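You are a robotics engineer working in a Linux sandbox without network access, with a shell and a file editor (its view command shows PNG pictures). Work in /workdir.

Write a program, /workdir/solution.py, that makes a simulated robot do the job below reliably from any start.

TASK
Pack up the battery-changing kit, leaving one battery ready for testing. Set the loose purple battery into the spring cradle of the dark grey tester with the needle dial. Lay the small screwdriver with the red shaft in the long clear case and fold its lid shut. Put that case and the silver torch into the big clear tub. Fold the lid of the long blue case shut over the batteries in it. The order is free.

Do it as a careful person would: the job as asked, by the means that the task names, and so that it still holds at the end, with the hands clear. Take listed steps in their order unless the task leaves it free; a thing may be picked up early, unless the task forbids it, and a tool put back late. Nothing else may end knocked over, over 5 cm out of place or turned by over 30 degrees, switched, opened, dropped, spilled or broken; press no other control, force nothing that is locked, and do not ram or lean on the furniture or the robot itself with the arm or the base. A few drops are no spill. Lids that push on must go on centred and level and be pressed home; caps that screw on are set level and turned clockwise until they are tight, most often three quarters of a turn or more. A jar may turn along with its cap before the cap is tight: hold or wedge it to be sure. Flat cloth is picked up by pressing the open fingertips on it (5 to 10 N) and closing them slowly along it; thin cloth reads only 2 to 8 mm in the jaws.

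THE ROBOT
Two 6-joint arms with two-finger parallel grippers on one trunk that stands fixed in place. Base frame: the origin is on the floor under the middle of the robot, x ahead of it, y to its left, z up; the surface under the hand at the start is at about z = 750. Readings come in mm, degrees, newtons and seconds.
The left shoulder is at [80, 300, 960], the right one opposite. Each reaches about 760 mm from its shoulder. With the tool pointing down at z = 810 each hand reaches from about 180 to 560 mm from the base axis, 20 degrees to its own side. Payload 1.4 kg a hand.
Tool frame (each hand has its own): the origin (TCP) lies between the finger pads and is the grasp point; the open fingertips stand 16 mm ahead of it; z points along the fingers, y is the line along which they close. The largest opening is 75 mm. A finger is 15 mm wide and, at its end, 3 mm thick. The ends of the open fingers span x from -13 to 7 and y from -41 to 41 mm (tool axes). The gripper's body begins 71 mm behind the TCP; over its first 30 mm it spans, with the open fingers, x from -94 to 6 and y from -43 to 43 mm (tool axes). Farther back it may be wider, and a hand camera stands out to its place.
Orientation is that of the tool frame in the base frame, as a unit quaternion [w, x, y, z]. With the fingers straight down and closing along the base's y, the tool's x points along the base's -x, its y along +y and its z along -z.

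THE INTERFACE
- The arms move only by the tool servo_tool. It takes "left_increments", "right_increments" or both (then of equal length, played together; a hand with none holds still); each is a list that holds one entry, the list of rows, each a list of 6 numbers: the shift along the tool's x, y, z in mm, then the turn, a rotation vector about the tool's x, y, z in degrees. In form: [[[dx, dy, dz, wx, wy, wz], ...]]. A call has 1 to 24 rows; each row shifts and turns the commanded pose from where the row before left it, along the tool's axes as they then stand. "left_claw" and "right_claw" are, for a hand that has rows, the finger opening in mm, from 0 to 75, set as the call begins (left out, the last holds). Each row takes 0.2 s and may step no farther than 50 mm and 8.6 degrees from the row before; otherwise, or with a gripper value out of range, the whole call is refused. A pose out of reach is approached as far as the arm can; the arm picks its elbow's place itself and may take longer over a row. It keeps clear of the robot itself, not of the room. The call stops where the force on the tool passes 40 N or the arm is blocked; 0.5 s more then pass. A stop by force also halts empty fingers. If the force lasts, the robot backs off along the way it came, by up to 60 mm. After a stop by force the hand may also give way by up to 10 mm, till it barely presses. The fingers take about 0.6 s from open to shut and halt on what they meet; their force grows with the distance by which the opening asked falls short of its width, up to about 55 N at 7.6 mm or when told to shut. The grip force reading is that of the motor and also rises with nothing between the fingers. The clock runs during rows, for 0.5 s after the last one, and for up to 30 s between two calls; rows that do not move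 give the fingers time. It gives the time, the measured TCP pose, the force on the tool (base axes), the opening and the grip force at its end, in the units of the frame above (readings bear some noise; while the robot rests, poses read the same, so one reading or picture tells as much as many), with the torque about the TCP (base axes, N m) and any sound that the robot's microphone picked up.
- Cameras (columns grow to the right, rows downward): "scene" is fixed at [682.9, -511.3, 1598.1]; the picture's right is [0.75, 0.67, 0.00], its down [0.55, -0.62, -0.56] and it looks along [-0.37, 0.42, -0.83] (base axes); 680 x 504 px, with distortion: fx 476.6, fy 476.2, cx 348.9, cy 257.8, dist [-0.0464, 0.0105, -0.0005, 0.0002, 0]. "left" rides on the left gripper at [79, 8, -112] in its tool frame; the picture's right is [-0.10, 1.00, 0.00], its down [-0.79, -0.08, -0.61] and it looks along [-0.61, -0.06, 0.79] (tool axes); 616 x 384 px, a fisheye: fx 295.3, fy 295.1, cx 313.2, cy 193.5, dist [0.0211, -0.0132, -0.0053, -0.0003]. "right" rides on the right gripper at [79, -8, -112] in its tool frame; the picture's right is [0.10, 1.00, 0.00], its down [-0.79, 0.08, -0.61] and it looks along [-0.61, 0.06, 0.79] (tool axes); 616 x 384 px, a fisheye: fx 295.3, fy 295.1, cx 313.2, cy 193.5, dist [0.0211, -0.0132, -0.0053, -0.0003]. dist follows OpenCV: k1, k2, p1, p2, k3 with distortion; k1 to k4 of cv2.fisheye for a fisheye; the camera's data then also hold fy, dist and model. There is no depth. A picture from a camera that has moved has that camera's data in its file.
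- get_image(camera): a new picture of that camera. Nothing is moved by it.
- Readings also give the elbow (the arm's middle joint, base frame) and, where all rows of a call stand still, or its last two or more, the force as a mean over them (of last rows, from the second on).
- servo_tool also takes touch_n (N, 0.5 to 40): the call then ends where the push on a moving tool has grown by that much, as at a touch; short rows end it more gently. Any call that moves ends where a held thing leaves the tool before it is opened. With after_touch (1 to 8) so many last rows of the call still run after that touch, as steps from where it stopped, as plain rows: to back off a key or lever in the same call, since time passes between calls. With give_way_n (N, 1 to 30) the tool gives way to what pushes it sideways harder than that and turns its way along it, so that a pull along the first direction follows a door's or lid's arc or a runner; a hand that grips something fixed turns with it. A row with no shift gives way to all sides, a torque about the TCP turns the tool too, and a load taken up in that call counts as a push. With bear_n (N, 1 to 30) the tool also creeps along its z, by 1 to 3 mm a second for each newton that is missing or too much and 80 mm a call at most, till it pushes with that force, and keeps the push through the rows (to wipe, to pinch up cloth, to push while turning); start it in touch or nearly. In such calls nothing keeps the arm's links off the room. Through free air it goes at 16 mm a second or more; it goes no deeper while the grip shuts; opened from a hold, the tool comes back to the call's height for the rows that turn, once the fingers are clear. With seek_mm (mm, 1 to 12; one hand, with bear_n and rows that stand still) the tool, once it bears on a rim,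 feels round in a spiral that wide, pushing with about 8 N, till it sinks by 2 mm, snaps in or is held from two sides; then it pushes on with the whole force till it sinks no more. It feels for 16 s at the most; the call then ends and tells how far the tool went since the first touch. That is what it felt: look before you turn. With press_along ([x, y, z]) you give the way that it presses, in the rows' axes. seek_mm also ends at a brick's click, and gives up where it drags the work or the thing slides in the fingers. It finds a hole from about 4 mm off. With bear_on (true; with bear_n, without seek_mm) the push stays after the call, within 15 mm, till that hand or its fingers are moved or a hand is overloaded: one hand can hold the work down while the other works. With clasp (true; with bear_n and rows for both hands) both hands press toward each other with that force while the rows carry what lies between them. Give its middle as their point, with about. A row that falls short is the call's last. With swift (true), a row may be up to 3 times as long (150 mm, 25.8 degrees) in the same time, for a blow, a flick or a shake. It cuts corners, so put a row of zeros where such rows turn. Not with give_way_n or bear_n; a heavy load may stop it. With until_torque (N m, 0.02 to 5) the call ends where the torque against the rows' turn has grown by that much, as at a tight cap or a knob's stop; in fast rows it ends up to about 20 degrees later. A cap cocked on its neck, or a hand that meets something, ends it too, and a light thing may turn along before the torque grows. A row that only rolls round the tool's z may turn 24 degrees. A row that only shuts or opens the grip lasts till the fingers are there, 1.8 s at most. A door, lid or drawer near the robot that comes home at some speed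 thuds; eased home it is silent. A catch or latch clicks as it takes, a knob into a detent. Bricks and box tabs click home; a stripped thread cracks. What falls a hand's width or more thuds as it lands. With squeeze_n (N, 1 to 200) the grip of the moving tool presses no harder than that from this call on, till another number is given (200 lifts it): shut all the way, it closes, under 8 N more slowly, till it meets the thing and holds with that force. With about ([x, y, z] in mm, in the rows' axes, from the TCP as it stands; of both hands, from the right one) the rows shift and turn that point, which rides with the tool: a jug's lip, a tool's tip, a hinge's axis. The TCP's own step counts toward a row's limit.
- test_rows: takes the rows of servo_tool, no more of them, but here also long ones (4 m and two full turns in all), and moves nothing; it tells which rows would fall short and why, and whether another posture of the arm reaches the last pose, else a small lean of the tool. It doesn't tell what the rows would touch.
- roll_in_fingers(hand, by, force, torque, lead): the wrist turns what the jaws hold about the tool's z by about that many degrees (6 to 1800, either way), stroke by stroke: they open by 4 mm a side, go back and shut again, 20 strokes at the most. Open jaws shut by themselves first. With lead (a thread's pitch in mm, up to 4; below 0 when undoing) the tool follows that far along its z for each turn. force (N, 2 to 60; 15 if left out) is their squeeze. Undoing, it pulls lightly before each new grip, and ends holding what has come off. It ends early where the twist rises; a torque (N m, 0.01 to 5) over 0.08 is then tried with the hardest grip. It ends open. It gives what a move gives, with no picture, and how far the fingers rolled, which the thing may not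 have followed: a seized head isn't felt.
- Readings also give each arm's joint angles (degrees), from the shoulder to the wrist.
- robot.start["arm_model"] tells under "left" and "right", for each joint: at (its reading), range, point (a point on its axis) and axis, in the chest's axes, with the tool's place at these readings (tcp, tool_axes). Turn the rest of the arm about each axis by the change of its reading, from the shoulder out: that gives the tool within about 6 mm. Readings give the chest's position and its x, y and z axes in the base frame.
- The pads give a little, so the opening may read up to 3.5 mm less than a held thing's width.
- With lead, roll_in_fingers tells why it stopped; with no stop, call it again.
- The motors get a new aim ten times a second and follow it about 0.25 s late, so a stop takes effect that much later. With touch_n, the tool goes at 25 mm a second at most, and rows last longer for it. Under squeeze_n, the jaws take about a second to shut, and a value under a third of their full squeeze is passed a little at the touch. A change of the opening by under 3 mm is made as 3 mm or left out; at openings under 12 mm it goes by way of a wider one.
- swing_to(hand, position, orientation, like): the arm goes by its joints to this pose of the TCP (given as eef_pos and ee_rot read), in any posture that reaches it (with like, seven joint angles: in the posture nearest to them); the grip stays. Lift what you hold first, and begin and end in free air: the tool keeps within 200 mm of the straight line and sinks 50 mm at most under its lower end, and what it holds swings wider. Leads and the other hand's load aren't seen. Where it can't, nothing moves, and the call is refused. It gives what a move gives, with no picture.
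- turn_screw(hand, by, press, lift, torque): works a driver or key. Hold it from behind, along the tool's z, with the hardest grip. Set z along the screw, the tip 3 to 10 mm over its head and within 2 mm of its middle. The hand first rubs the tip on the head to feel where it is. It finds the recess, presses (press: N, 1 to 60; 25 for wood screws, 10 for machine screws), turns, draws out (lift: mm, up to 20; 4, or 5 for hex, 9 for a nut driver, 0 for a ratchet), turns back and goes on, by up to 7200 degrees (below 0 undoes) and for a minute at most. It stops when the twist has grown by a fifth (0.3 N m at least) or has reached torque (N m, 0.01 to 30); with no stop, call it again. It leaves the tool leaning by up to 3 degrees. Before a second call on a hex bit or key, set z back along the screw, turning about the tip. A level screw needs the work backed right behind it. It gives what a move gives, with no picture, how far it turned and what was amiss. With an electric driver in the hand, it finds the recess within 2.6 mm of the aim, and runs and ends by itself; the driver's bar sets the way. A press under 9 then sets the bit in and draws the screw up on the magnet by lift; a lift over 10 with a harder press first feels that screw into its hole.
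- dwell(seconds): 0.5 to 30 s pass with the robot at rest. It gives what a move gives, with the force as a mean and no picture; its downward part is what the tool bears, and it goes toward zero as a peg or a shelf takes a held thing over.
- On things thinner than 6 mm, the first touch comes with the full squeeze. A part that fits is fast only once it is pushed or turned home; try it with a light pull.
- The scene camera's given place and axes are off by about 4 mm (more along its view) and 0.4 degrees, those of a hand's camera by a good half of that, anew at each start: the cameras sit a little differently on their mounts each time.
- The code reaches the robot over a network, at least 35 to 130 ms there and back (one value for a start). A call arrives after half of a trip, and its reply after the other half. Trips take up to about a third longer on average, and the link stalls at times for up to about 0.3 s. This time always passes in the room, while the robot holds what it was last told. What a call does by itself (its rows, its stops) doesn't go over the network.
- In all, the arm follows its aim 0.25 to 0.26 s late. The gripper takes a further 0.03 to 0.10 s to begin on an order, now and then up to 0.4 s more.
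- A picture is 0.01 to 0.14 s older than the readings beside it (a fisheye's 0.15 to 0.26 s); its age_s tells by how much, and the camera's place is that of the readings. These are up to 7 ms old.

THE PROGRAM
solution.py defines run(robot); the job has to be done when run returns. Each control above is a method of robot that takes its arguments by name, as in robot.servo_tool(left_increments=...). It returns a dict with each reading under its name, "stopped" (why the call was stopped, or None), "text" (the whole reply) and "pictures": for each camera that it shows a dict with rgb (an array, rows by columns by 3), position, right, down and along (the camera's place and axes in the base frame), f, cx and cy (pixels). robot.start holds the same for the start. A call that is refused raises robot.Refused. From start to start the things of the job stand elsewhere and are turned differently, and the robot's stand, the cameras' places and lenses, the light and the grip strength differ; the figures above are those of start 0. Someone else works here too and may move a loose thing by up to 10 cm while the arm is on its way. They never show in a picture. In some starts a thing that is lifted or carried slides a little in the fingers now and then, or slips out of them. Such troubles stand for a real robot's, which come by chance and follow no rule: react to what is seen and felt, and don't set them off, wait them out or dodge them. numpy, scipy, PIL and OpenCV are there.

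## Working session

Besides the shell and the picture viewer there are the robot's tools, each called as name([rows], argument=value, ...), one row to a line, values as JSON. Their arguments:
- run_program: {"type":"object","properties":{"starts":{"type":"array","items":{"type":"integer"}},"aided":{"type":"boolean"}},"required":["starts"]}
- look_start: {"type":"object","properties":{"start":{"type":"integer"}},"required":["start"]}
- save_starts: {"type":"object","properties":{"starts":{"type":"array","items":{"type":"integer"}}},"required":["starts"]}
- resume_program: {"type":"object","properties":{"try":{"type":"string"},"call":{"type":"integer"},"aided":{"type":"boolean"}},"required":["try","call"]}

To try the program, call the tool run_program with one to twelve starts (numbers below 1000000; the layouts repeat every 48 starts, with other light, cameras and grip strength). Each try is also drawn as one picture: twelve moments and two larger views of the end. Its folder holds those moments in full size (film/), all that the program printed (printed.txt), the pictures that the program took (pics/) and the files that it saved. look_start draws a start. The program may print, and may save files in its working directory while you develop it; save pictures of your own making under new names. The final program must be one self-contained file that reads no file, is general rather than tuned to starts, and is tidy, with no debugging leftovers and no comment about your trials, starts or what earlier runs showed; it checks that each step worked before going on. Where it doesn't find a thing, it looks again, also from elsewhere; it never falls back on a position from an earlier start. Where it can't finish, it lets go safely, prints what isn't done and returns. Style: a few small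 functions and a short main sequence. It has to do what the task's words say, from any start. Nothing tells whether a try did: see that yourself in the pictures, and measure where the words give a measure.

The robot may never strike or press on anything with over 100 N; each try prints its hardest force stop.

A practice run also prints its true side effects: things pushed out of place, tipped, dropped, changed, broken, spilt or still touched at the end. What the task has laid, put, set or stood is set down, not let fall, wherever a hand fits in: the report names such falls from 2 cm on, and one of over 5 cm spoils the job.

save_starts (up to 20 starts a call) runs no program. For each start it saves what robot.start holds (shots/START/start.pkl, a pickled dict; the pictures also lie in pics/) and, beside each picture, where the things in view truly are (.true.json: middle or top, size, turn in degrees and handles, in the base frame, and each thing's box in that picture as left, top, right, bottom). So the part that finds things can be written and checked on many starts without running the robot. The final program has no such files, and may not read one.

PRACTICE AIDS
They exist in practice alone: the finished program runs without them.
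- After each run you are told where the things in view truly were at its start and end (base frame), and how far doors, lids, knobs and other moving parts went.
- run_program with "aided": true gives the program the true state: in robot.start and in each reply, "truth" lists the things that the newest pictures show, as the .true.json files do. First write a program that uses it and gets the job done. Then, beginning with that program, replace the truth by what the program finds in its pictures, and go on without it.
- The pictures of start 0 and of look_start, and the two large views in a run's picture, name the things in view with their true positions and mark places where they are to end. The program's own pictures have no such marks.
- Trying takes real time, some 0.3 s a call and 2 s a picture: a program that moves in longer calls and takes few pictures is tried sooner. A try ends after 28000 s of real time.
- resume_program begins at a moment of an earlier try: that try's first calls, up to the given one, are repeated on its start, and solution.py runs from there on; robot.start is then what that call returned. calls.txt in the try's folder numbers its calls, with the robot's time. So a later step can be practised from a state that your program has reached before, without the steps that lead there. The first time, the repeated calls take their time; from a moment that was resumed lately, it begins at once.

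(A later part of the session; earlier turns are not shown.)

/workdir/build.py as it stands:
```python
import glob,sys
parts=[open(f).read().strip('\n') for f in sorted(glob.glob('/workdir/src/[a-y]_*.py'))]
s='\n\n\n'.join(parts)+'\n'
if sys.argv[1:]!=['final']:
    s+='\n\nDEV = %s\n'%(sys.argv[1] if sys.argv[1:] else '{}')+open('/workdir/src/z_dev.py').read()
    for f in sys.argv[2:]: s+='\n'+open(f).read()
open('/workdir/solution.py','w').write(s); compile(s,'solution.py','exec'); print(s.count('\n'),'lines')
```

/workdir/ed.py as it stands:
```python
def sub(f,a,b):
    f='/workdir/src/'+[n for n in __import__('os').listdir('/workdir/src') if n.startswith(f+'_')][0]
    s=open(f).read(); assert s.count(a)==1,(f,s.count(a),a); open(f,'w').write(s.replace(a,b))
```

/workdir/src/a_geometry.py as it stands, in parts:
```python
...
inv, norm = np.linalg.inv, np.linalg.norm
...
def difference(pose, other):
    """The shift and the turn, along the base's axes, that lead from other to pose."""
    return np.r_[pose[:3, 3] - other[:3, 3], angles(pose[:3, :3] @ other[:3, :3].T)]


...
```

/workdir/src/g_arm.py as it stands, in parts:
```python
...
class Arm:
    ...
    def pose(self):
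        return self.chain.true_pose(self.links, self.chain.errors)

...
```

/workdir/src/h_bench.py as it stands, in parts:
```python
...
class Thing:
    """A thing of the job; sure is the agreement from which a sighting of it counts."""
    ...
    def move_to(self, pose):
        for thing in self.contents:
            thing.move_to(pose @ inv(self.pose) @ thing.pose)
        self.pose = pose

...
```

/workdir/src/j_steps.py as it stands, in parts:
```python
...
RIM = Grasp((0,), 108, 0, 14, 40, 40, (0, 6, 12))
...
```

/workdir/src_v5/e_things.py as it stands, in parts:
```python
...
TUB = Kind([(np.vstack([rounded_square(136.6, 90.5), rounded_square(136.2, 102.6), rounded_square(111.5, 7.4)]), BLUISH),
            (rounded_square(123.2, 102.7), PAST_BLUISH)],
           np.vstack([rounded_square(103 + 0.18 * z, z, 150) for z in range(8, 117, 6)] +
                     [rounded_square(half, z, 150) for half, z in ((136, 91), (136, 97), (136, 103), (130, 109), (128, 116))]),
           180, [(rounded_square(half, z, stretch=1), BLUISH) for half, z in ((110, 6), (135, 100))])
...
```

```bash
cd /workdir && cat > e13.py <<'EOF'
from ed import sub
sub('h','''        if hints and norm(sighting.pose[:3, 3] - self.pose[:3, 3]) < 30:
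            self.drift += sighting.pose[:3, 3] - self.pose[:3, 3]
''','')
sub('h','''    def move_to(self, pose):
        for thing in self.contents:
            thing.move_to(pose @ inv(self.pose) @ thing.pose)
''','''    def move_to(self, pose, dragged=False):
        """Notes a new pose; a leap that was not dragged is taken for someone else's doing."""
        for thing in self.contents:
            thing.move_to(pose @ inv(self.pose) @ thing.pose)
        if self.pose is not None and (dragged or norm(pose[:3, 3] - self.pose[:3, 3]) < 30):
            self.drift += pose[:3, 3] - self.pose[:3, 3]
''')
sub('j','''        tub.move_to(arm.pose @ inv(goal) @ tub.pose)
        tub.drift += difference(tub.pose, before)[:3] * [1, 1, 0]
''','''        tub.move_to(arm.pose @ inv(goal) @ tub.pose, dragged=True)
''')
sub('j','''    tub, rim, before = bench.tub, Thing("tub", TUB, 0, RIM), bench.tub.pose
''','''    tub, rim = bench.tub, Thing("tub", TUB, 0, RIM)
''')
sub('j','norm(bench.tub.drift) > 25','norm(bench.tub.drift) > 35')
EOF
python3 e13.py && python3 build.py "dict(states=1)" && python3 t62.py 4 tub "[83,-53]"
```

```text
1849 lines
4 ok tub [ 83 -53] [ 725. -287.] 0 screw:r 0 3 0 batte:l 0 0 batte:r 0 5 6 DRAG80 1 clear:l 0 0 clear:r 0 5 torch:r 0 6 DRAG80 1 cpu 26.4
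```

run_program(starts=[18,19,21,24,25,26], aided=true)

```text
start 18: the program ran to its end; ended at 326 s after 234 calls; force stops 0; side effects: none; picture: runs/021_start18/film.png
truly, at the start (base frame, mm): doubtful battery middle [506.0, 205.0, 757.0], turned -71.0 degrees; tester cradle top [604.0, 39.0, 760.0], turned -90.0 degrees; small screwdriver middle [310.0, 131.0, 757.0], turned 88.0 degrees; clear case top [408.0, 115.0, 754.0], turned 105.0 degrees; clear case lid middle [366.0, 104.0, 804.0], turned to 95.0 degrees (shut 0.0, open 95.0); clear case middle [408.0, 115.0, 759.0], turned 105.0 degrees; clear plastic tub middle [529.0, -180.0, 808.0], turned 96.0 degrees; torch middle [275.0, -161.0, 772.0], turned -93.0 degrees; blue case lid middle [483.0, -448.0, 808.0], turned to 90.0 degrees (shut 0.0, open 95.0); new battery middle [420.0, -382.0, 761.0], turned -88.0 degrees; new battery middle [436.0, -384.0, 761.0], turned -91.0 degrees; new battery middle [453.0, -390.0, 761.0], turned 94.0 degrees; blue case middle [440.0, -448.0, 760.0], turned -90.0 degrees; notebook middle [630.0, -530.0, 756.0], turned -6.0 degrees; remote control middle [612.0, 540.0, 763.0], turned -86.0 degrees; plush bee middle [717.0, 417.0, 778.0]
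truly, at the end (base frame, mm): doubtful battery middle [610.0, 32.0, 767.0], turned -90.0 degrees; tester cradle top [608.0, 32.0, 760.0], turned -90.0 degrees; small screwdriver middle [530.0, -175.0, 765.0], turned 7.0 degrees; clear case top [527.0, -171.0, 758.0], turned 6.0 degrees; clear case lid middle [527.0, -172.0, 778.0], turned to -0.0 degrees (shut 0.0, open 95.0); clear case middle [527.0, -171.0, 763.0], turned 6.0 degrees; clear plastic tub middle [527.0, -180.0, 808.0], turned 96.0 degrees; torch middle [534.0, -235.0, 776.0], turned -175.0 degrees; blue case lid middle [439.0, -448.0, 775.0], turned to -0.0 degrees (shut 0.0, open 95.0); blue case middle [440.0, -448.0, 760.0], turned -90.0 degrees; new battery middle [420.0, -382.0, 761.0], turned -88.0 degrees; new battery middle [436.0, -384.0, 761.0], turned -91.0 degrees; new battery middle [453.0, -390.0, 761.0], turned 94.0 degrees; yellow duster middle [523.0, -792.0, 751.0], its own corners [[413.0, -699.0, 751.0], [428.0, -896.0, 752.0], [626.0, -881.0, 752.0], [611.0, -685.0, 752.0]], 100% lying open
truly, parts that move: clear case lid turns from 0 (shut) to 95 (open) degrees: 95 at the start, -0 to 95 on the way, -0 at the end; blue case lid turns from 0 (shut) to 95 (open) degrees: 90 at the start, -0 to 90 on the way, -0 at the end; reverse button slides from 0 (shut) to 2 (open) mm: -0 at the start, -0 to -0 on the way, -0 at the end; test button slides from 0 (shut) to 3 (open) mm: -0 at the start, -0 to -0 on the way, -0 at the end; forward button slides from 0 (shut) to 2 (open) mm: -0 at the start, -0 to -0 on the way, -0 at the end; tester cradle spring slides from 0 (shut) to 6 (open) mm: -0 at the start, -0 to 3.5 on the way, 2.8 at the end; tester needle turns from -50 (shut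) to 50 (open) degrees: -50 at the start, -50 to -50 on the way, -50 at the end; pink case lid turns from 0 (shut) to 95 (open) degrees: -0 at the start, -0 to -0 on the way, -0 at the end
stow_screwdriver: the clear case is not to be seen where it was
stow_screwdriver: the clear case is not to be seen where it was

start 19: the program ran to its end; ended at 386 s after 267 calls; force stops 0; side effects: none; picture: runs/021_start19/film.png
truly, at the start (base frame, mm): doubtful battery middle [392.0, 428.0, 757.0], turned -143.0 degrees; tester cradle top [554.0, 316.0, 760.0], turned -90.0 degrees; small screwdriver middle [214.0, 214.0, 757.0], turned 69.0 degrees; clear case top [377.0, 331.0, 754.0], turned -10.0 degrees; clear case lid middle [384.0, 373.0, 804.0], turned to 95.0 degrees (shut 0.0, open 95.0); clear case middle [377.0, 331.0, 759.0], turned -10.0 degrees; clear plastic tub middle [427.0, 119.0, 808.0], turned 88.0 degrees; torch middle [240.0, 39.0, 772.0], turned -90.0 degrees; blue case lid middle [433.0, -171.0, 808.0], turned to 90.0 degrees (shut 0.0, open 95.0); blue case middle [390.0, -171.0, 760.0], turned -90.0 degrees; tester cradle spring middle [554.0, 341.0, 767.0], slid to -0.0 (shut 0.0, open 6.0); test button middle [578.0, 319.0, 773.0], slid to -0.0 (shut 0.0, open 3.0); new battery middle [403.0, -113.0, 761.0], turned 94.0 degrees; new battery middle [386.0, -107.0, 761.0], turned -91.0 degrees; new battery middle [370.0, -105.0, 761.0], turned -88.0 degrees; battery tester middle [590.0, 319.0, 764.0], turned -90.0 degrees
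truly, at the end (base frame, mm): doubtful battery middle [562.0, 312.0, 767.0], turned -89.0 degrees; tester cradle top [561.0, 312.0, 760.0], turned -89.0 degrees; small screwdriver middle [424.0, 108.0, 765.0], turned -3.0 degrees; clear case top [427.0, 131.0, 758.0], turned -2.0 degrees; clear case lid middle [427.0, 130.0, 778.0], turned to -0.0 degrees (shut 0.0, open 95.0); clear case middle [427.0, 131.0, 763.0], turned -2.0 degrees; clear plastic tub middle [427.0, 119.0, 808.0], turned 88.0 degrees; torch middle [413.0, 54.0, 776.0], turned -3.0 degrees; blue case lid middle [389.0, -171.0, 775.0], turned to -0.0 degrees (shut 0.0, open 95.0); yellow duster middle [473.0, -692.0, 751.0], its own corners [[363.0, -599.0, 751.0], [378.0, -796.0, 752.0], [576.0, -781.0, 752.0], [561.0, -585.0, 752.0]], 100% lying open
truly, parts that move: clear case lid turns from 0 (shut) to 95 (open) degrees: 95 at the start, -0 to 95 on the way, -0 at the end; blue case lid turns from 0 (shut) to 95 (open) degrees: 90 at the start, -0 to 90 on the way, -0 at the end; tester cradle spring slides from 0 (shut) to 6 (open) mm: -0 at the start, -0 to 3.6 on the way, 3.3 at the end; test button slides from 0 (shut) to 3 (open) mm: -0 at the start, -0 to -0 on the way, -0 at the end; reverse button slides from 0 (shut) to 2 (open) mm: -0 at the start, -0 to -0 on the way, -0 at the end; forward button slides from 0 (shut) to 2 (open) mm: -0 at the start, -0 to -0 on the way, -0 at the end; tester needle turns from -50 (shut) to 50 (open) degrees: -50 at the start, -50 to -50 on the way, -50 at the end; pink case lid turns from 0 (shut) to 95 (open) degrees: -0 at the start, -0 to -0 on the way, -0 at the end
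stow_screwdriver: the clear case has been moved
stow_screwdriver: the clear case is not to be seen where it was
stow_torch: the torch slipped out of the fingers

start 21: the program ran to its end; ended at 497 s after 352 calls; force stops 0; side effects: none; picture: runs/021_start21/film.png
truly, at the start (base frame, mm): doubtful battery middle [593.0, 226.0, 757.0], turned 178.0 degrees; tester cradle top [554.0, 86.0, 760.0], turned -90.0 degrees; small screwdriver middle [347.0, 59.0, 757.0], turned -176.0 degrees; clear case top [413.0, 172.0, 754.0], turned 15.0 degrees; clear case lid middle [402.0, 214.0, 804.0], turned to 95.0 degrees (shut 0.0, open 95.0); clear case middle [413.0, 172.0, 759.0], turned 15.0 degrees; clear plastic tub middle [418.0, -151.0, 808.0], turned -90.0 degrees; torch middle [237.0, -153.0, 772.0], turned 94.0 degrees; blue case lid middle [433.0, -401.0, 808.0], turned to 90.0 degrees (shut 0.0, open 95.0); new battery middle [386.0, -337.0, 761.0], turned -91.0 degrees; new battery middle [403.0, -343.0, 761.0], turned 94.0 degrees; new battery middle [370.0, -335.0, 761.0], turned -88.0 degrees; blue case middle [390.0, -401.0, 760.0], turned -90.0 degrees; notebook middle [580.0, -480.0, 756.0], turned -6.0 degrees; test button middle [578.0, 89.0, 773.0], slid to -0.0 (shut 0.0, open 3.0); battery tester middle [590.0, 89.0, 764.0], turned -90.0 degrees
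truly, at the end (base frame, mm): doubtful battery middle [552.0, 72.0, 767.0], turned -88.0 degrees; tester cradle top [551.0, 72.0, 760.0], turned -87.0 degrees; small screwdriver middle [413.0, -113.0, 767.0], turned 179.0 degrees; clear case top [418.0, -135.0, 760.0], turned -1.0 degrees; clear case lid middle [418.0, -136.0, 780.0], turned to -0.0 degrees (shut 0.0, open 95.0); clear case middle [418.0, -135.0, 765.0], turned -1.0 degrees; clear plastic tub middle [417.0, -149.0, 808.0], turned -90.0 degrees; torch middle [415.0, -193.0, 776.0], turned 0.0 degrees; blue case lid middle [389.0, -401.0, 775.0], turned to -0.0 degrees (shut 0.0, open 95.0); blue case middle [390.0, -401.0, 760.0], turned -90.0 degrees; new battery middle [370.0, -335.0, 761.0], turned -88.0 degrees; new battery middle [386.0, -337.0, 761.0], turned -91.0 degrees; yellow duster middle [473.0, -742.0, 751.0], its own corners [[363.0, -649.0, 751.0], [378.0, -846.0, 752.0], [576.0, -831.0, 752.0], [561.0, -635.0, 752.0]], 100% lying open; new battery middle [403.0, -343.0, 761.0], turned 94.0 degrees; plastic pot plant middle [564.0, 684.0, 823.0], turned -90.0 degrees; remote control middle [562.0, 590.0, 763.0], turned -86.0 degrees
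truly, parts that move: clear case lid turns from 0 (shut) to 95 (open) degrees: 95 at the start, -0 to 95 on the way, -0 at the end; blue case lid turns from 0 (shut) to 95 (open) degrees: 90 at the start, -0 to 90 on the way, -0 at the end; test button slides from 0 (shut) to 3 (open) mm: -0 at the start, -0 to -0 on the way, -0 at the end; reverse button slides from 0 (shut) to 2 (open) mm: -0 at the start, -0 to -0 on the way, -0 at the end; forward button slides from 0 (shut) to 2 (open) mm: -0 at the start, -0 to -0 on the way, -0 at the end; tester cradle spring slides from 0 (shut) to 6 (open) mm: -0 at the start, -0 to 3.5 on the way, 2.8 at the end; tester needle turns from -50 (shut) to 50 (open) degrees: -50 at the start, -50 to -50 on the way, -50 at the end
stow_case: something is in the way of the left hand
stow_case: something is in the way of the left hand
stow_case: something is in the way of the left hand
stow_case: something is in the way of the left hand
put_back: something is in the way of the left hand
put_back: something is in the way of the left hand
put_back: something is in the way of the left hand

start 24: the program ran to its end; ended at 357 s after 248 calls; force stops 0; side effects: none; picture: runs/021_start24/film.png
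truly, at the start (base frame, mm): doubtful battery middle [617.0, 230.0, 757.0], turned -114.0 degrees; tester cradle top [604.0, 42.0, 760.0], turned -90.0 degrees; small screwdriver middle [274.0, -5.0, 757.0], turned 82.0 degrees; clear case top [381.0, 101.0, 754.0], turned -88.0 degrees; clear case lid middle [424.0, 102.0, 804.0], turned to 95.0 degrees (shut 0.0, open 95.0); clear case middle [381.0, 101.0, 759.0], turned -88.0 degrees; clear plastic tub middle [511.0, -165.0, 808.0], turned -2.0 degrees; torch middle [282.0, -275.0, 772.0], turned -76.0 degrees; blue case lid middle [483.0, -445.0, 808.0], turned to 90.0 degrees (shut 0.0, open 95.0); new battery middle [420.0, -379.0, 761.0], turned -88.0 degrees; new battery middle [436.0, -381.0, 761.0], turned -91.0 degrees; new battery middle [453.0, -387.0, 761.0], turned 94.0 degrees; blue case middle [440.0, -445.0, 760.0], turned -90.0 degrees; notebook middle [630.0, -480.0, 756.0], turned -6.0 degrees; tester cradle spring middle [604.0, 67.0, 767.0], slid to -0.0 (shut 0.0, open 6.0); test button middle [628.0, 45.0, 773.0], slid to -0.0 (shut 0.0, open 3.0)
truly, at the end (base frame, mm): doubtful battery middle [604.0, 36.0, 767.0], turned -90.0 degrees; tester cradle top [605.0, 36.0, 760.0], turned -89.0 degrees; small screwdriver middle [536.0, -171.0, 765.0], turned -92.0 degrees; clear case top [522.0, -165.0, 758.0], turned 87.0 degrees; clear case lid middle [523.0, -165.0, 778.0], turned to -0.0 degrees (shut 0.0, open 95.0); clear case middle [522.0, -165.0, 763.0], turned 87.0 degrees; clear plastic tub middle [511.0, -165.0, 808.0], turned -2.0 degrees; torch middle [443.0, -164.0, 776.0], turned 89.0 degrees; blue case lid middle [439.0, -445.0, 775.0], turned to -0.0 degrees (shut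 0.0, open 95.0); blue case middle [440.0, -445.0, 760.0], turned -90.0 degrees; new battery middle [420.0, -379.0, 761.0], turned -88.0 degrees; new battery middle [436.0, -381.0, 761.0], turned -91.0 degrees; new battery middle [453.0, -387.0, 761.0], turned 94.0 degrees; yellow duster middle [523.0, -742.0, 751.0], its own corners [[413.0, -649.0, 751.0], [428.0, -846.0, 752.0], [626.0, -831.0, 752.0], [611.0, -635.0, 752.0]], 100% lying open
truly, parts that move: clear case lid turns from 0 (shut) to 95 (open) degrees: 95 at the start, -0 to 95 on the way, -0 at the end; blue case lid turns from 0 (shut) to 95 (open) degrees: 90 at the start, -0 to 90 on the way, -0 at the end; tester cradle spring slides from 0 (shut) to 6 (open) mm: -0 at the start, -0 to 3.6 on the way, 2.8 at the end; test button slides from 0 (shut) to 3 (open) mm: -0 at the start, -0 to -0 on the way, -0 at the end; reverse button slides from 0 (shut) to 2 (open) mm: -0 at the start, -0 to -0 on the way, -0 at the end; forward button slides from 0 (shut) to 2 (open) mm: -0 at the start, -0 to -0 on the way, -0 at the end; tester needle turns from -50 (shut) to 50 (open) degrees: -50 at the start, -50 to -50 on the way, -50 at the end; pink case lid turns from 0 (shut) to 95 (open) degrees: -0 at the start, -0 to -0 on the way, -0 at the end
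stow_torch: the torch is not to be seen where it was
stow_torch: the torch slipped out of the fingers

start 25: the program ran to its end; ended at 348 s after 236 calls; force stops 0; side effects: none; picture: runs/021_start25/film.png
truly, at the start (base frame, mm): doubtful battery middle [626.0, 275.0, 757.0], turned -116.0 degrees; tester cradle top [604.0, 43.0, 760.0], turned -90.0 degrees; small screwdriver middle [373.0, 131.0, 757.0], turned -179.0 degrees; clear case top [443.0, 49.0, 754.0], turned 164.0 degrees; clear case lid middle [431.0, 8.0, 804.0], turned to 95.0 degrees (shut 0.0, open 95.0); clear case middle [443.0, 49.0, 759.0], turned 164.0 degrees; clear plastic tub middle [480.0, -174.0, 808.0], turned -90.0 degrees; torch middle [290.0, -234.0, 772.0], turned -90.0 degrees; blue case lid middle [483.0, -444.0, 808.0], turned to 90.0 degrees (shut 0.0, open 95.0); new battery middle [420.0, -378.0, 761.0], turned -88.0 degrees; new battery middle [436.0, -380.0, 761.0], turned -91.0 degrees; new battery middle [453.0, -386.0, 761.0], turned 94.0 degrees; blue case middle [440.0, -444.0, 760.0], turned -90.0 degrees; remote control middle [612.0, 540.0, 763.0], turned -86.0 degrees; notebook middle [630.0, -530.0, 756.0], turned -6.0 degrees; reverse button middle [646.0, 534.0, 777.0], slid to -0.0 (shut 0.0, open 2.0)
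truly, at the end (base frame, mm): doubtful battery middle [604.0, 35.0, 767.0], turned -89.0 degrees; tester cradle top [603.0, 35.0, 760.0], turned -89.0 degrees; small screwdriver middle [481.0, -158.0, 765.0], turned 180.0 degrees; clear case top [480.0, -163.0, 758.0], turned -179.0 degrees; clear case lid middle [480.0, -162.0, 778.0], turned to -0.0 degrees (shut 0.0, open 95.0); clear case middle [480.0, -163.0, 763.0], turned -179.0 degrees; clear plastic tub middle [479.0, -174.0, 808.0], turned -90.0 degrees; torch middle [476.0, -234.0, 775.0], turned 1.0 degrees; blue case lid middle [439.0, -444.0, 775.0], turned to -0.0 degrees (shut 0.0, open 95.0); blue case middle [440.0, -444.0, 760.0], turned -90.0 degrees; new battery middle [420.0, -378.0, 761.0], turned -88.0 degrees; new battery middle [436.0, -380.0, 761.0], turned -91.0 degrees; new battery middle [453.0, -386.0, 761.0], turned 94.0 degrees; yellow duster middle [523.0, -792.0, 751.0], its own corners [[413.0, -699.0, 751.0], [428.0, -896.0, 752.0], [626.0, -881.0, 752.0], [611.0, -685.0, 752.0]], 100% lying open
truly, parts that move: clear case lid turns from 0 (shut) to 95 (open) degrees: 95 at the start, -0 to 95 on the way, -0 at the end; blue case lid turns from 0 (shut) to 95 (open) degrees: 90 at the start, -0 to 90 on the way, -0 at the end; reverse button slides from 0 (shut) to 2 (open) mm: -0 at the start, -0 to -0 on the way, -0 at the end; test button slides from 0 (shut) to 3 (open) mm: -0 at the start, -0 to -0 on the way, -0 at the end; forward button slides from 0 (shut) to 2 (open) mm: -0 at the start, -0 to -0 on the way, -0 at the end; tester cradle spring slides from 0 (shut) to 6 (open) mm: -0 at the start, -0 to 3.5 on the way, 2.8 at the end; tester needle turns from -50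 (shut) to 50 (open) degrees: -50 at the start, -50 to -50 on the way, -50 at the end; pink case lid turns from 0 (shut) to 95 (open) degrees: -0 at the start, -0 to -0 on the way, -0 at the end

start 26: the program ran to its end; ended at 371 s after 257 calls; force stops 0; side effects: none; picture: runs/021_start26/film.png
truly, at the start (base frame, mm): doubtful battery middle [669.0, 305.0, 757.0], turned 122.0 degrees; tester cradle top [604.0, 137.0, 760.0], turned -90.0 degrees; small screwdriver middle [280.0, 218.0, 757.0], turned 76.0 degrees; clear case top [457.0, 224.0, 754.0], turned -59.0 degrees; clear case lid middle [494.0, 246.0, 804.0], turned to 95.0 degrees (shut 0.0, open 95.0); clear case middle [457.0, 224.0, 759.0], turned -59.0 degrees; clear plastic tub middle [511.0, -94.0, 808.0], turned 91.0 degrees; torch middle [267.0, -232.0, 772.0], turned 100.0 degrees; blue case lid middle [483.0, -350.0, 808.0], turned to 90.0 degrees (shut 0.0, open 95.0); new battery middle [420.0, -284.0, 761.0], turned -88.0 degrees; new battery middle [436.0, -286.0, 761.0], turned -91.0 degrees; new battery middle [453.0, -292.0, 761.0], turned 94.0 degrees; blue case middle [440.0, -350.0, 760.0], turned -90.0 degrees; tester cradle spring middle [604.0, 162.0, 767.0], slid to -0.0 (shut 0.0, open 6.0); test button middle [628.0, 140.0, 773.0], slid to -0.0 (shut 0.0, open 3.0); battery tester middle [640.0, 140.0, 764.0], turned -90.0 degrees
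truly, at the end (base frame, mm): doubtful battery middle [608.0, 128.0, 767.0], turned -88.0 degrees; tester cradle top [608.0, 128.0, 760.0], turned -88.0 degrees; small screwdriver middle [481.0, -105.0, 765.0], turned -1.0 degrees; clear case top [511.0, -83.0, 758.0], turned -1.0 degrees; clear case lid middle [511.0, -83.0, 778.0], turned to -0.0 degrees (shut 0.0, open 95.0); clear case middle [511.0, -83.0, 763.0], turned -1.0 degrees; clear plastic tub middle [511.0, -94.0, 808.0], turned 91.0 degrees; torch middle [507.0, -163.0, 776.0], turned -1.0 degrees; blue case lid middle [439.0, -350.0, 775.0], turned to -0.0 degrees (shut 0.0, open 95.0); blue case middle [440.0, -350.0, 760.0], turned -90.0 degrees; yellow duster middle [523.0, -742.0, 751.0], its own corners [[413.0, -649.0, 751.0], [428.0, -846.0, 752.0], [626.0, -831.0, 752.0], [611.0, -635.0, 752.0]], 100% lying open; new battery middle [420.0, -284.0, 761.0], turned -88.0 degrees; new battery middle [436.0, -286.0, 761.0], turned -91.0 degrees; new battery middle [453.0, -292.0, 761.0], turned 94.0 degrees
truly, parts that move: clear case lid turns from 0 (shut) to 95 (open) degrees: 95 at the start, -0 to 95 on the way, -0 at the end; blue case lid turns from 0 (shut) to 95 (open) degrees: 90 at the start, -0 to 90 on the way, -0 at the end; tester cradle spring slides from 0 (shut) to 6 (open) mm: -0 at the start, -0 to 3.6 on the way, 2.8 at the end; test button slides from 0 (shut) to 3 (open) mm: -0 at the start, -0 to -0 on the way, -0 at the end; reverse button slides from 0 (shut) to 2 (open) mm: -0 at the start, -0 to -0 on the way, -0 at the end; forward button slides from 0 (shut) to 2 (open) mm: -0 at the start, -0 to -0 on the way, -0 at the end; tester needle turns from -50 (shut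) to 50 (open) degrees: -50 at the start, -50 to -50 on the way, -50 at the end; pink case lid turns from 0 (shut) to 95 (open) degrees: -0 at the start, -0 to -0 on the way, -0 at the end
stow_case: the clear case slipped out of the fingers
```

```bash
cd /workdir && cat > ctx.sh <<'EOF'
# context round the troubles of a run: ctx.sh run before after [max]
grep -n -B${2:-6} -A${3:-3} -m${4:-9} '^!!' runs/$1/log.txt | sed -E -e 's/tester cr/T/g; s/\.0\b//g; s/ +/ /g; s/\[ /[/g; s/ lag \[[^]]*\]//; s/ own \[[^]]*\]//; s/ [0-9.]+s$//; s/\. / /g; s/\.\]/]/g; s/ z \[[^]]*\] F/ F/; s/^[0-9]+[-:]//' | grep -v "^ scene" | cut -c1-${W:-230}
EOF
bash ctx.sh 021_start21 16 6 2; echo ......; grep -n "^!!\|^== [a-z_]* t" runs/021_start21/log.txt
```

```text
 #172 t245.6 l (446.9 180.9 771.6) F [-2.3 0.5 -0.1] gap 74.7 0 
 #173 t246.5 l (443.4 182.2 769.9) F [-0.5 0.3 -2.3] gap 74.7 0.1 
 #174 t247.3 l (444.8 181.7 771.2) F [3.9 -1.6 -2.7] gap 74.7 0 
 settled [-0.1 -0 -0.2 0 0.2 0 ]
 #175 t248.3 l (444.1 181.9 770.7) F [0.4 0.3 0.6] gap 74.7 0.1 
 #176 t249.5 l (444.2 181.8 770.8) F [-0.7 1.2 0.5] gap 67.6 30.4 
 approach left tub holding clear case cost 6.2 goal (452.4 -160 787.7) x [-92.9 -11.8 -35 ] z [36.9 -30.3 -87.8]
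 #177 t251.5 l (432.4 179.4 904.7) F [-2.5 1.5 -3.6] gap 67.6 31 screwdriver>398,161,895,-165/15 | case>401,169,893,16/21 | inhand [1.3 -1.5 -0.2] yaw 0 span 21/27
 #178 t254.5 l (419.6 -127.9 922) F [-4 5.3 -1.9] gap 67.6 30.9 screwdriver>380,-110,905,180/18 | case>386,-134,912,0/40 | inhand [0.9 -2.5 -0.3] yaw 0 span 40/48
 #179 t255.3 l (419.5 -127.8 924.3) F [-3.5 3.6 -1.7] gap 67.6 30.9 screwdriver>380,-110,907,180/18 | case>386,-134,914,0/40 | inhand [0.9 -2.5 -0.5] yaw 0 span 40/47
 look 49 (#180) matches 39
 search ['TUB'] (418.6 -149.5 750) yaw 89.4 agree 0.95 moved [0.5 0.5 -0.4]
 #182 t258 l (441.1 -151.6 816.2) F [-3.5 4.8 -0.2] gap 67.6 31.1 screwdriver>401,-129,812,173/58 | case>406,-153,817,-7/101 | inhand [-0.7 -1.7 11.5] yaw -7 span 101/47
 settled [-0.1 -1.8 0.4 -0.4 0.1 0.2]
 #183 t259.4 l (457.5 -166.7 801) F [-8.9 9.9 1.4] gap 67.6 31.3 screwdriver>419,-143,796,172/53 | case>424,-167,802,-8/96 | inhand [1 -1.4 12.6] yaw -7 span 96/53
!! stow_case: something is in the way of the left hand
 approach left tub holding clear case cost 6.3 goal (452.9 -159.7 787.7) x [-93 -11.2 -35 ] z [36.7 -30.6 -87.8]
 #184 t264 l (423.1 -127.6 916.7) F [-0.2 0.4 -3.7] gap 67.6 31 screwdriver>384,-105,912,174/57 | case>389,-128,917,-6/101 | inhand [0.3 -0.5 11.3] yaw -6 span 101/47
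 #185 t265.6 l (422.3 -128.7 920.1) F [3.2 -3.7 -0.1] gap 67.6 31.7 screwdriver>384,-105,915,173/57 | case>389,-129,920,-7/100 | inhand [1.1 -0.5 10.9] yaw -7 span 100/47
 #186 t266.4 l (422.8 -128.9 919.7) F [7.6 -9.1 1.4] gap 67.6 30.6 inhand [0.6 -0.4 11.4] yaw -7 span 100/48
 look 51 (#187) matches 32
 search ['TUB'] (418.4 -150.3 750) yaw 89.9 agree 0.94 moved [-0.2 -0.8 0.5]
 #189 t269.1 l (439.2 -150.5 817) F [-6 6.9 -0.7] gap 67.6 31 screwdriver>400,-127,813,173/58 | case>405,-151,818,-7/102 | inhand [0.2 -0.9 11.8] yaw -7 span 102/48
 #190 t269.9 l (442.2 -151.7 816.3) F [-3.4 4 -0.1] gap 67.6 31 screwdriver>403,-128,812,174/56 | case>409,-152,817,-6/100 | inhand [1.2 -0.7 12 ] yaw -6 span 100/48
 settled [1.3 -1.2 0.5 -0.1 -0.3 -0.1]
 #191 t271.3 l (456.6 -164 800.8) F [-5.9 6.1 2.6] gap 67.6 31 screwdriver>418,-141,796,173/54 | case>423,-165,802,-7/95 | inhand [0.8 -1.7 12.7] yaw -7 span 95/53
!! stow_case: something is in the way of the left hand
 approach left tub holding clear case cost 6.2 goal (452.7 -160.2 787.7) x [-92.9 -11.9 -35 ] z [37 -30.3 -87.8]
 #192 t275.9 l (420.1 -126.4 914.5) F [-2.4 1.3 -3.5] gap 67.6 30.3 screwdriver>381,-103,910,173/58 | case>386,-127,915,-7/102 | inhand [0.2 -0.9 11.1] yaw -6 span 102/49
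 #193 t277.5 l (422.5 -127.7 919.2) F [4.1 -4.3 -0.3] gap 67.6 30.4 screwdriver>383,-105,914,174/57 | case>388,-129,919,-6/100 | inhand [-0.1 -1 10.6] yaw -6 span 100/47
 #194 t278.3 l (422.8 -128.3 919.7) F [5.3 -4.2 0.5] gap 67.6 30.7 inhand [0.6 -0.6 11.5] yaw -6 span 99/48
 look 53 (#195) matches 35
......
1:== survey t 0 call 0
24:== shut_blue_case t 38.3 call 25
46:== stow_screwdriver t 67.5 call 40
86:== shut_clear_case t 103.5 call 67
107:== load_battery t 123.2 call 81
226:== stow_case t 231.5 call 163
255:!! stow_case: something is in the way of the left hand
267:!! stow_case: something is in the way of the left hand
278:!! stow_case: something is in the way of the left hand
292:!! stow_case: something is in the way of the left hand
294:== put_back t 295.6 call 208
304:!! put_back: something is in the way of the left hand
314:!! put_back: something is in the way of the left hand
324:!! put_back: something is in the way of the left hand
343:== stow_torch t 341.0 call 242
419:== return_tub t 417.0 call 297
421:== stow_case t 417.0 call 297
496:== stand_clear t 492.2 call 351
```

```bash
cd /workdir && for r in 19 24 26; do echo "#### $r"; grep -n -B5 -A7 'slipped' runs/021_start$r/log.txt | sed -E -e 's/\.0\b//g; s/ +/ /g; s/\[ /[/g; s/ lag \[[^]]*\]//; s/ own \[[^]]*\]//; s/ [0-9.]+s$//; s/\. / /g; s/\.\]/]/g; s/ z \[[^]]*\] F/ F/; s/^[0-9]+[-:]//' | cut -c1-260; done
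```

```text
#### 19
 settled [-0.8 1.1 -0.2 0.2 0 -0.1]
 #228 t327.4 l (235.6 36.3 769.6) F [1.6 -2.3 -1.1] gap 45.9 0 
 #229 t328.8 l (235.5 36.5 769.6) F [0.6 0.8 0.5] gap 29.6 26.6 
 approach left tub holding torch cost 3.1 goal (411.6 55.9 776.8) x [-99.9 3.3 0.7] z [-1.3 -17.3 -98.5]
 #230 t331.3 l (235.6 36.2 847.8) F [-0.6 0 0.3] gap 0 19.6 stopped in row 5 (left hand): the held thing left the tool; the commanded pose is now the measured one | torch>239,42,772,-91/44 | inhand [-2.4 3.4 -78.1] yaw -1 span 44/45
!! stow_torch: the torch slipped out of the fingers
 #231 t332.9 l (235.8 36.1 905.9) F [0.5 -0.5 -1.2] gap 0 18.8 
 #232 t333.8 l (236.1 35.6 905.5) F [1 -0.8 1.1] gap 0 19.3 
 #233 t337 l (232.6 48.8 960.9) F [-1.7 1.3 -1 ] gap 75 0.1 
 look 69 (#234) matches 202
 #235 t340.1 l (457.5 163.9 948.6) F [-5.8 1.8 -1.5] gap 75 0.1 
 look 70 (#236) matches 222
 scene 71
#### 24
 settled [-1.3 0.1 -0.4 0.1 0.2 -0.1]
 #214 t305.3 r (283.6 -325.5 769.8) F [0.3 0.1 -0.3] gap 46.1 0.1 
 #215 t307.4 r (283.7 -325.5 769.8) F [-0.5 -0.3 0.2] gap 29.4 30.7 
 approach right tub holding torch cost 1.6 goal (446 -179.7 777) x [-4 -99.9 0.4] z [-17.4 0.3 -98.5]
 #216 t309.9 r (284.7 -324.8 903.7) F [-0.8 0.9 0.4] gap 0 39.9 stopped in row 7 (right hand): the held thing left the tool; the commanded pose is now the measured one | torch>291,-330,772,-79/44 | inhand [-15 3.7 -134 ] yaw -4 span 44/45
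!! stow_torch: the torch slipped out of the fingers
 #217 t310.7 r (284 -323.3 904.4) F [-3.1 1 -1.2] gap 0 40.9 
 #218 t311.5 r (284.1 -323.3 904.4) F [-0.7 0 -0.3] gap 0 40.4 
 #219 t314.3 r (318.6 -365.2 953.3) F [-1.4 1.5 0.7] gap 75 0 
 look 61 (#220) matches 374
 #221 t316.9 r (249.2 -269.9 970.3) F [2.8 -0.4 1.7] gap 75 0 
 look 62 (#222) matches 475
 scene 63
#### 26
 settled [0.1 -0.2 -0.2 0 -0 0.2]
 #171 t257.4 l (465.3 199.6 771.8) F [1.6 -0.6 0.4] gap 75 0 
 #172 t258.6 l (464.3 200 770.9) F [3.1 -0.9 0.4] gap 67.6 26 case>455,223,759,-60/19
 approach left None holding clear case cost 0.5 goal (317.3 103 770.9) x [-76.6 64.3 -0.1] z [0.1 -0.1 -100 ]
 #173 t260.9 l (464.6 200.7 858.7) F [-2.2 0.2 0 ] gap 32.9 0 stopped in row 5 (left hand): the held thing left the tool; the commanded pose is now the measured one | screwdriver>448,221,761,-58/14 | case>453,221,759,-58/19 | inhand [2.7 0.5 -88.3] yaw 1 span 
!! stow_case: the clear case slipped out of the fingers
 #174 t262.2 l (463.4 202.3 904.2) F [-1.9 1.2 -3 ] gap 0 0 
 #175 t263 l (464.1 202.1 904.5) F [3.2 -0.9 1.8] gap 0 0 
 #176 t265 l (450.5 160 946.2) F [2.9 -1.2 -0.9] gap 75 0.1 
 look 49 (#177) matches 372
 #178 t267.7 l (490.6 317.6 938.1) F [2.7 -0.3 0.9] gap 75 0 
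 look 50 (#179) matches 369
 scene 51
```

```bash
cd /workdir && echo 18; W=190 bash ctx.sh 021_start18 9 9 2 | grep -v "settled" | head -48; echo 19;  W=190 bash ctx.sh 021_start19 6 7 2 | grep -v settled | head -30; echo 24;  W=190 bash ctx.sh 021_start24 6 7 1 | head -30
```

```text
18
 #53 t85.9 l (302.2 116.8 767.9) F [0.9 -1.8 0.3] gap 28.1 0 
 #54 t87.1 l (302.2 116.9 767.8) F [-0.9 0.1 0.3] gap 13.3 28.8 
 approach left clear case holding screwdriver cost 3.1 goal (416.8 106.4 772.2) x [-26.1 96.5 0.3] z [-16.8 -4.2 -98.5]
 #55 t89.1 l (296.8 116.9 908.9) F [2.3 -2.7 -1.1] gap 13.3 28.5 screwdriver>305,130,898,88/15 | inhand [-1 -5.8 -1 ] yaw -0 span 15/13
 #56 t91.3 l (394 123.3 907.5) F [-5.2 2.4 -1.5] gap 13.3 29.5 screwdriver>394,136,898,105/18 | inhand [-2.1 -4.9 2.3] yaw -0 span 18/13
 #57 t92.1 l (394.9 122.8 908.6) F [1 -0.6 1.4] gap 13.3 29.3 inhand [-1.4 -4.2 2.1] yaw -0 span 19/13
 look 18 (#58) matches 119
 search ['CLEAR_OPEN'] (402.9 116.8 750) yaw 105.4 agree 0.46 moved [-0.5 -0.9 0.2]
!! stow_screwdriver: the clear case is not to be seen where it was
 #60 t95.4 l (452.5 161.9 947) F [3.2 -2.2 -0.3] gap 13.3 29.8 screwdriver>447,173,936,138/24 | inhand [-2.2 -2.3 0.2] yaw 0 span 24/19
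 look 20 (#61) matches 185
 #62 t98.5 l (225.1 44 962.9) F [2.4 -1.9 1.3] gap 13.3 28.6 screwdriver>214,48,955,155/37 | inhand [-4 0 1.4] yaw -1 span 37/30
 look 21 (#63) matches 212
 search ['CLEAR_OPEN'] (403.1 117.1 750) yaw 105.4 agree 0.84 moved [-0.3 -0.5 0.2]
 approach left clear case holding screwdriver cost 3.1 goal (416.6 105.9 772.2) x [-26.5 96.4 0.3] z [-16.8 -4.3 -98.5]
 #65 t102.9 l (394.2 124.8 906.4) F [-5.9 2.5 -1 ] gap 13.3 28.5 screwdriver>393,138,897,105/18 | inhand [-1.4 -4 2.2] yaw -0 span 18/13
 #66 t103.7 l (394.5 124.6 907) F [-1 1.4 -0.4] gap 13.3 28.5 inhand [-2.3 -4.4 2.7] yaw -0 span 19/13
 look 23 (#67) matches 173
 search ['CLEAR_OPEN'] (403 117.9 750) yaw 105.4 agree 0.49 moved [-0.1 0.8 0 ]
!! stow_screwdriver: the clear case is not to be seen where it was
 #69 t107 l (453.1 164.1 945.6) F [0.8 -0.7 -1.6] gap 13.3 28.5 screwdriver>448,174,935,138/24 | inhand [-3.3 -1.8 0.5] yaw -0 span 24/19
 look 25 (#70) matches 244
 #71 t110.1 l (224.1 44.3 962.3) F [3.1 -2.1 1.1] gap 13.3 28.4 screwdriver>213,48,955,155/36 | inhand [-4 0.4 2 ] yaw -0 span 36/30
 look 26 (#72) matches 248
 search ['CLEAR_OPEN'] (403.2 117.6 750) yaw 105.3 agree 0.82 moved [0.1 0.5 -0.1]
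 approach left clear case holding screwdriver cost 3.1 goal (416.7 106.4 772.2) x [-26.4 96.5 0.3] z [-16.8 -4.3 -98.5]
 #74 t114.3 l (395.7 122.4 907.2) F [-6 2.2 -1.3] gap 13.3 28.6 screwdriver>395,134,898,105/18 | inhand [-3.1 -4 2.3] yaw -1 span 18/13
 #75 t115.1 l (396 122.2 907.7) F [0.1 -0.2 0.1] gap 13.3 28.5 inhand [-2.8 -3.8 1.8] yaw -1 span 18/13
19
 look 18 (#59) matches 153
 search ['CLEAR_OPEN'] (370.7 332.6 750) yaw -9.8 agree 0.63 moved [-2.7 0.6 -0.2]
 #61 t101.4 l (355 326.8 803) F [0.5 -0.4 2.2] gap 13.5 26.6 screwdriver>371,324,792,-10/18 | inhand [2 -0.1 0.6] yaw -0 span 18/13
 look 20 (#62) matches 130
 search ['CLEAR_OPEN'] (330.1 339.7 750) yaw -9.6 agree 0.63 moved [-40.6 7.1 0.2]
!! stow_screwdriver: the clear case has been moved
 approach left clear case holding screwdriver cost 4.9 goal (314.3 332.2 772.3) x [-98.6 16.7 -0.2] z [3.1 17.1 -98.5]
 #63 t104.5 l (357.3 326.6 907.5) F [-0.7 -1.2 -3.5] gap 13.5 26.9 screwdriver>373,323,896,-10/17 | inhand [1.8 -0.8 0.1] yaw 0 span 17/13
 #64 t106.3 l (313.5 326.1 909.4) F [3.1 0.5 -0.1] gap 13.5 26.9 screwdriver>329,325,899,-10/14 | inhand [1 -0.3 0.9] yaw -0 span 14/13
 #65 t107.2 l (313.5 326 909.2) F [0.5 0.5 -0.6] gap 13.5 27.2 inhand [2.1 0 1.1] yaw -0 span 14/13
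 look 21 (#66) matches 274
 search ['CLEAR_OPEN'] (331.8 339 750) yaw -9.8 agree 0.55 moved [1.7 -0.7 -0.2]
 #68 t110.3 l (314.2 325.8 803) F [-0.5 0.2 1.3] gap 13.5 27.2 screwdriver>330,325,792,-10/15 | inhand [1.4 -0.2 0.4] yaw -0 span 15/13
 look 23 (#69) matches 195
 search ['CLEAR_OPEN'] (330.3 339.1 750) yaw -9.7 agree 0.49 moved [-1.5 0.1 0 ]
!! stow_screwdriver: the clear case is not to be seen where it was
 #70 t113.4 l (312.1 326.6 907.6) F [0.2 -0.1 -2.9] gap 13.5 26.8 screwdriver>328,326,897,-10/15 | inhand [1.4 0.2 0.7] yaw -0 span 15/13
 #71 t115.8 l (316.2 369.6 953.9) F [-3.1 -1.3 -0.7] gap 13.5 27.2 screwdriver>329,372,942,23/42 | inhand [0.4 -2.1 1.9] yaw -0 span 42/34
 look 24 (#72) matches 352
 #73 t118.6 l (251.7 275.8 972.7) F [3.7 0 0 ] gap 13.5 26.4 screwdriver>264,273,959,-10/54 | inhand [1.5 -0.8 1.7] yaw -0 span 54/47
 look 25 (#74) matches 397
 search ['CLEAR_OPEN'] (373.4 331.4 750) yaw -9.9 agree 0.85 moved [41.6 -7.6 -0.2]
24
 search ['TESTER'] (0 0 0) yaw 0 agree 0.00 moved [-602.4 -38.7 89.3]
 search ['TORCH'] (279.8 -270.9 750) yaw -74.8 agree 0.78 moved [-0.2 0.2 0 ]
 #195 t279.5 r (274.8 -252.4 906.7) F [-0.3 -0.9 0.8] gap 46.1 0 
 #196 t281.7 r (273.4 -251.5 802.3) F [0 -0.5 2.4] gap 46.1 0.1 torch>293,-349,772,-76/44
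 look 54 (#197) matches 52
 search ['TORCH'] (279.3 -270.7 750) yaw -74.9 agree 0.45 moved [-0.5 0.2 -0.1]
!! stow_torch: the torch is not to be seen where it was
 #198 t284.5 r (273.8 -251 906.6) F [-0.3 -0.6 -3 ] gap 46.1 0 
 #199 t288.1 r (249.3 -270.1 970.1) F [-2.6 -1.1 -2.2] gap 75 0 
 look 55 (#200) matches 298
 #201 t290.8 r (317.4 -366.3 954.4) F [-2.8 2 -1.3] gap 75 0.1 
 look 56 (#202) matches 287
 search ['TORCH'] (290.9 -343.9 750) yaw -75.2 agree 0.81 moved [11.1 -73 -0.4]
```

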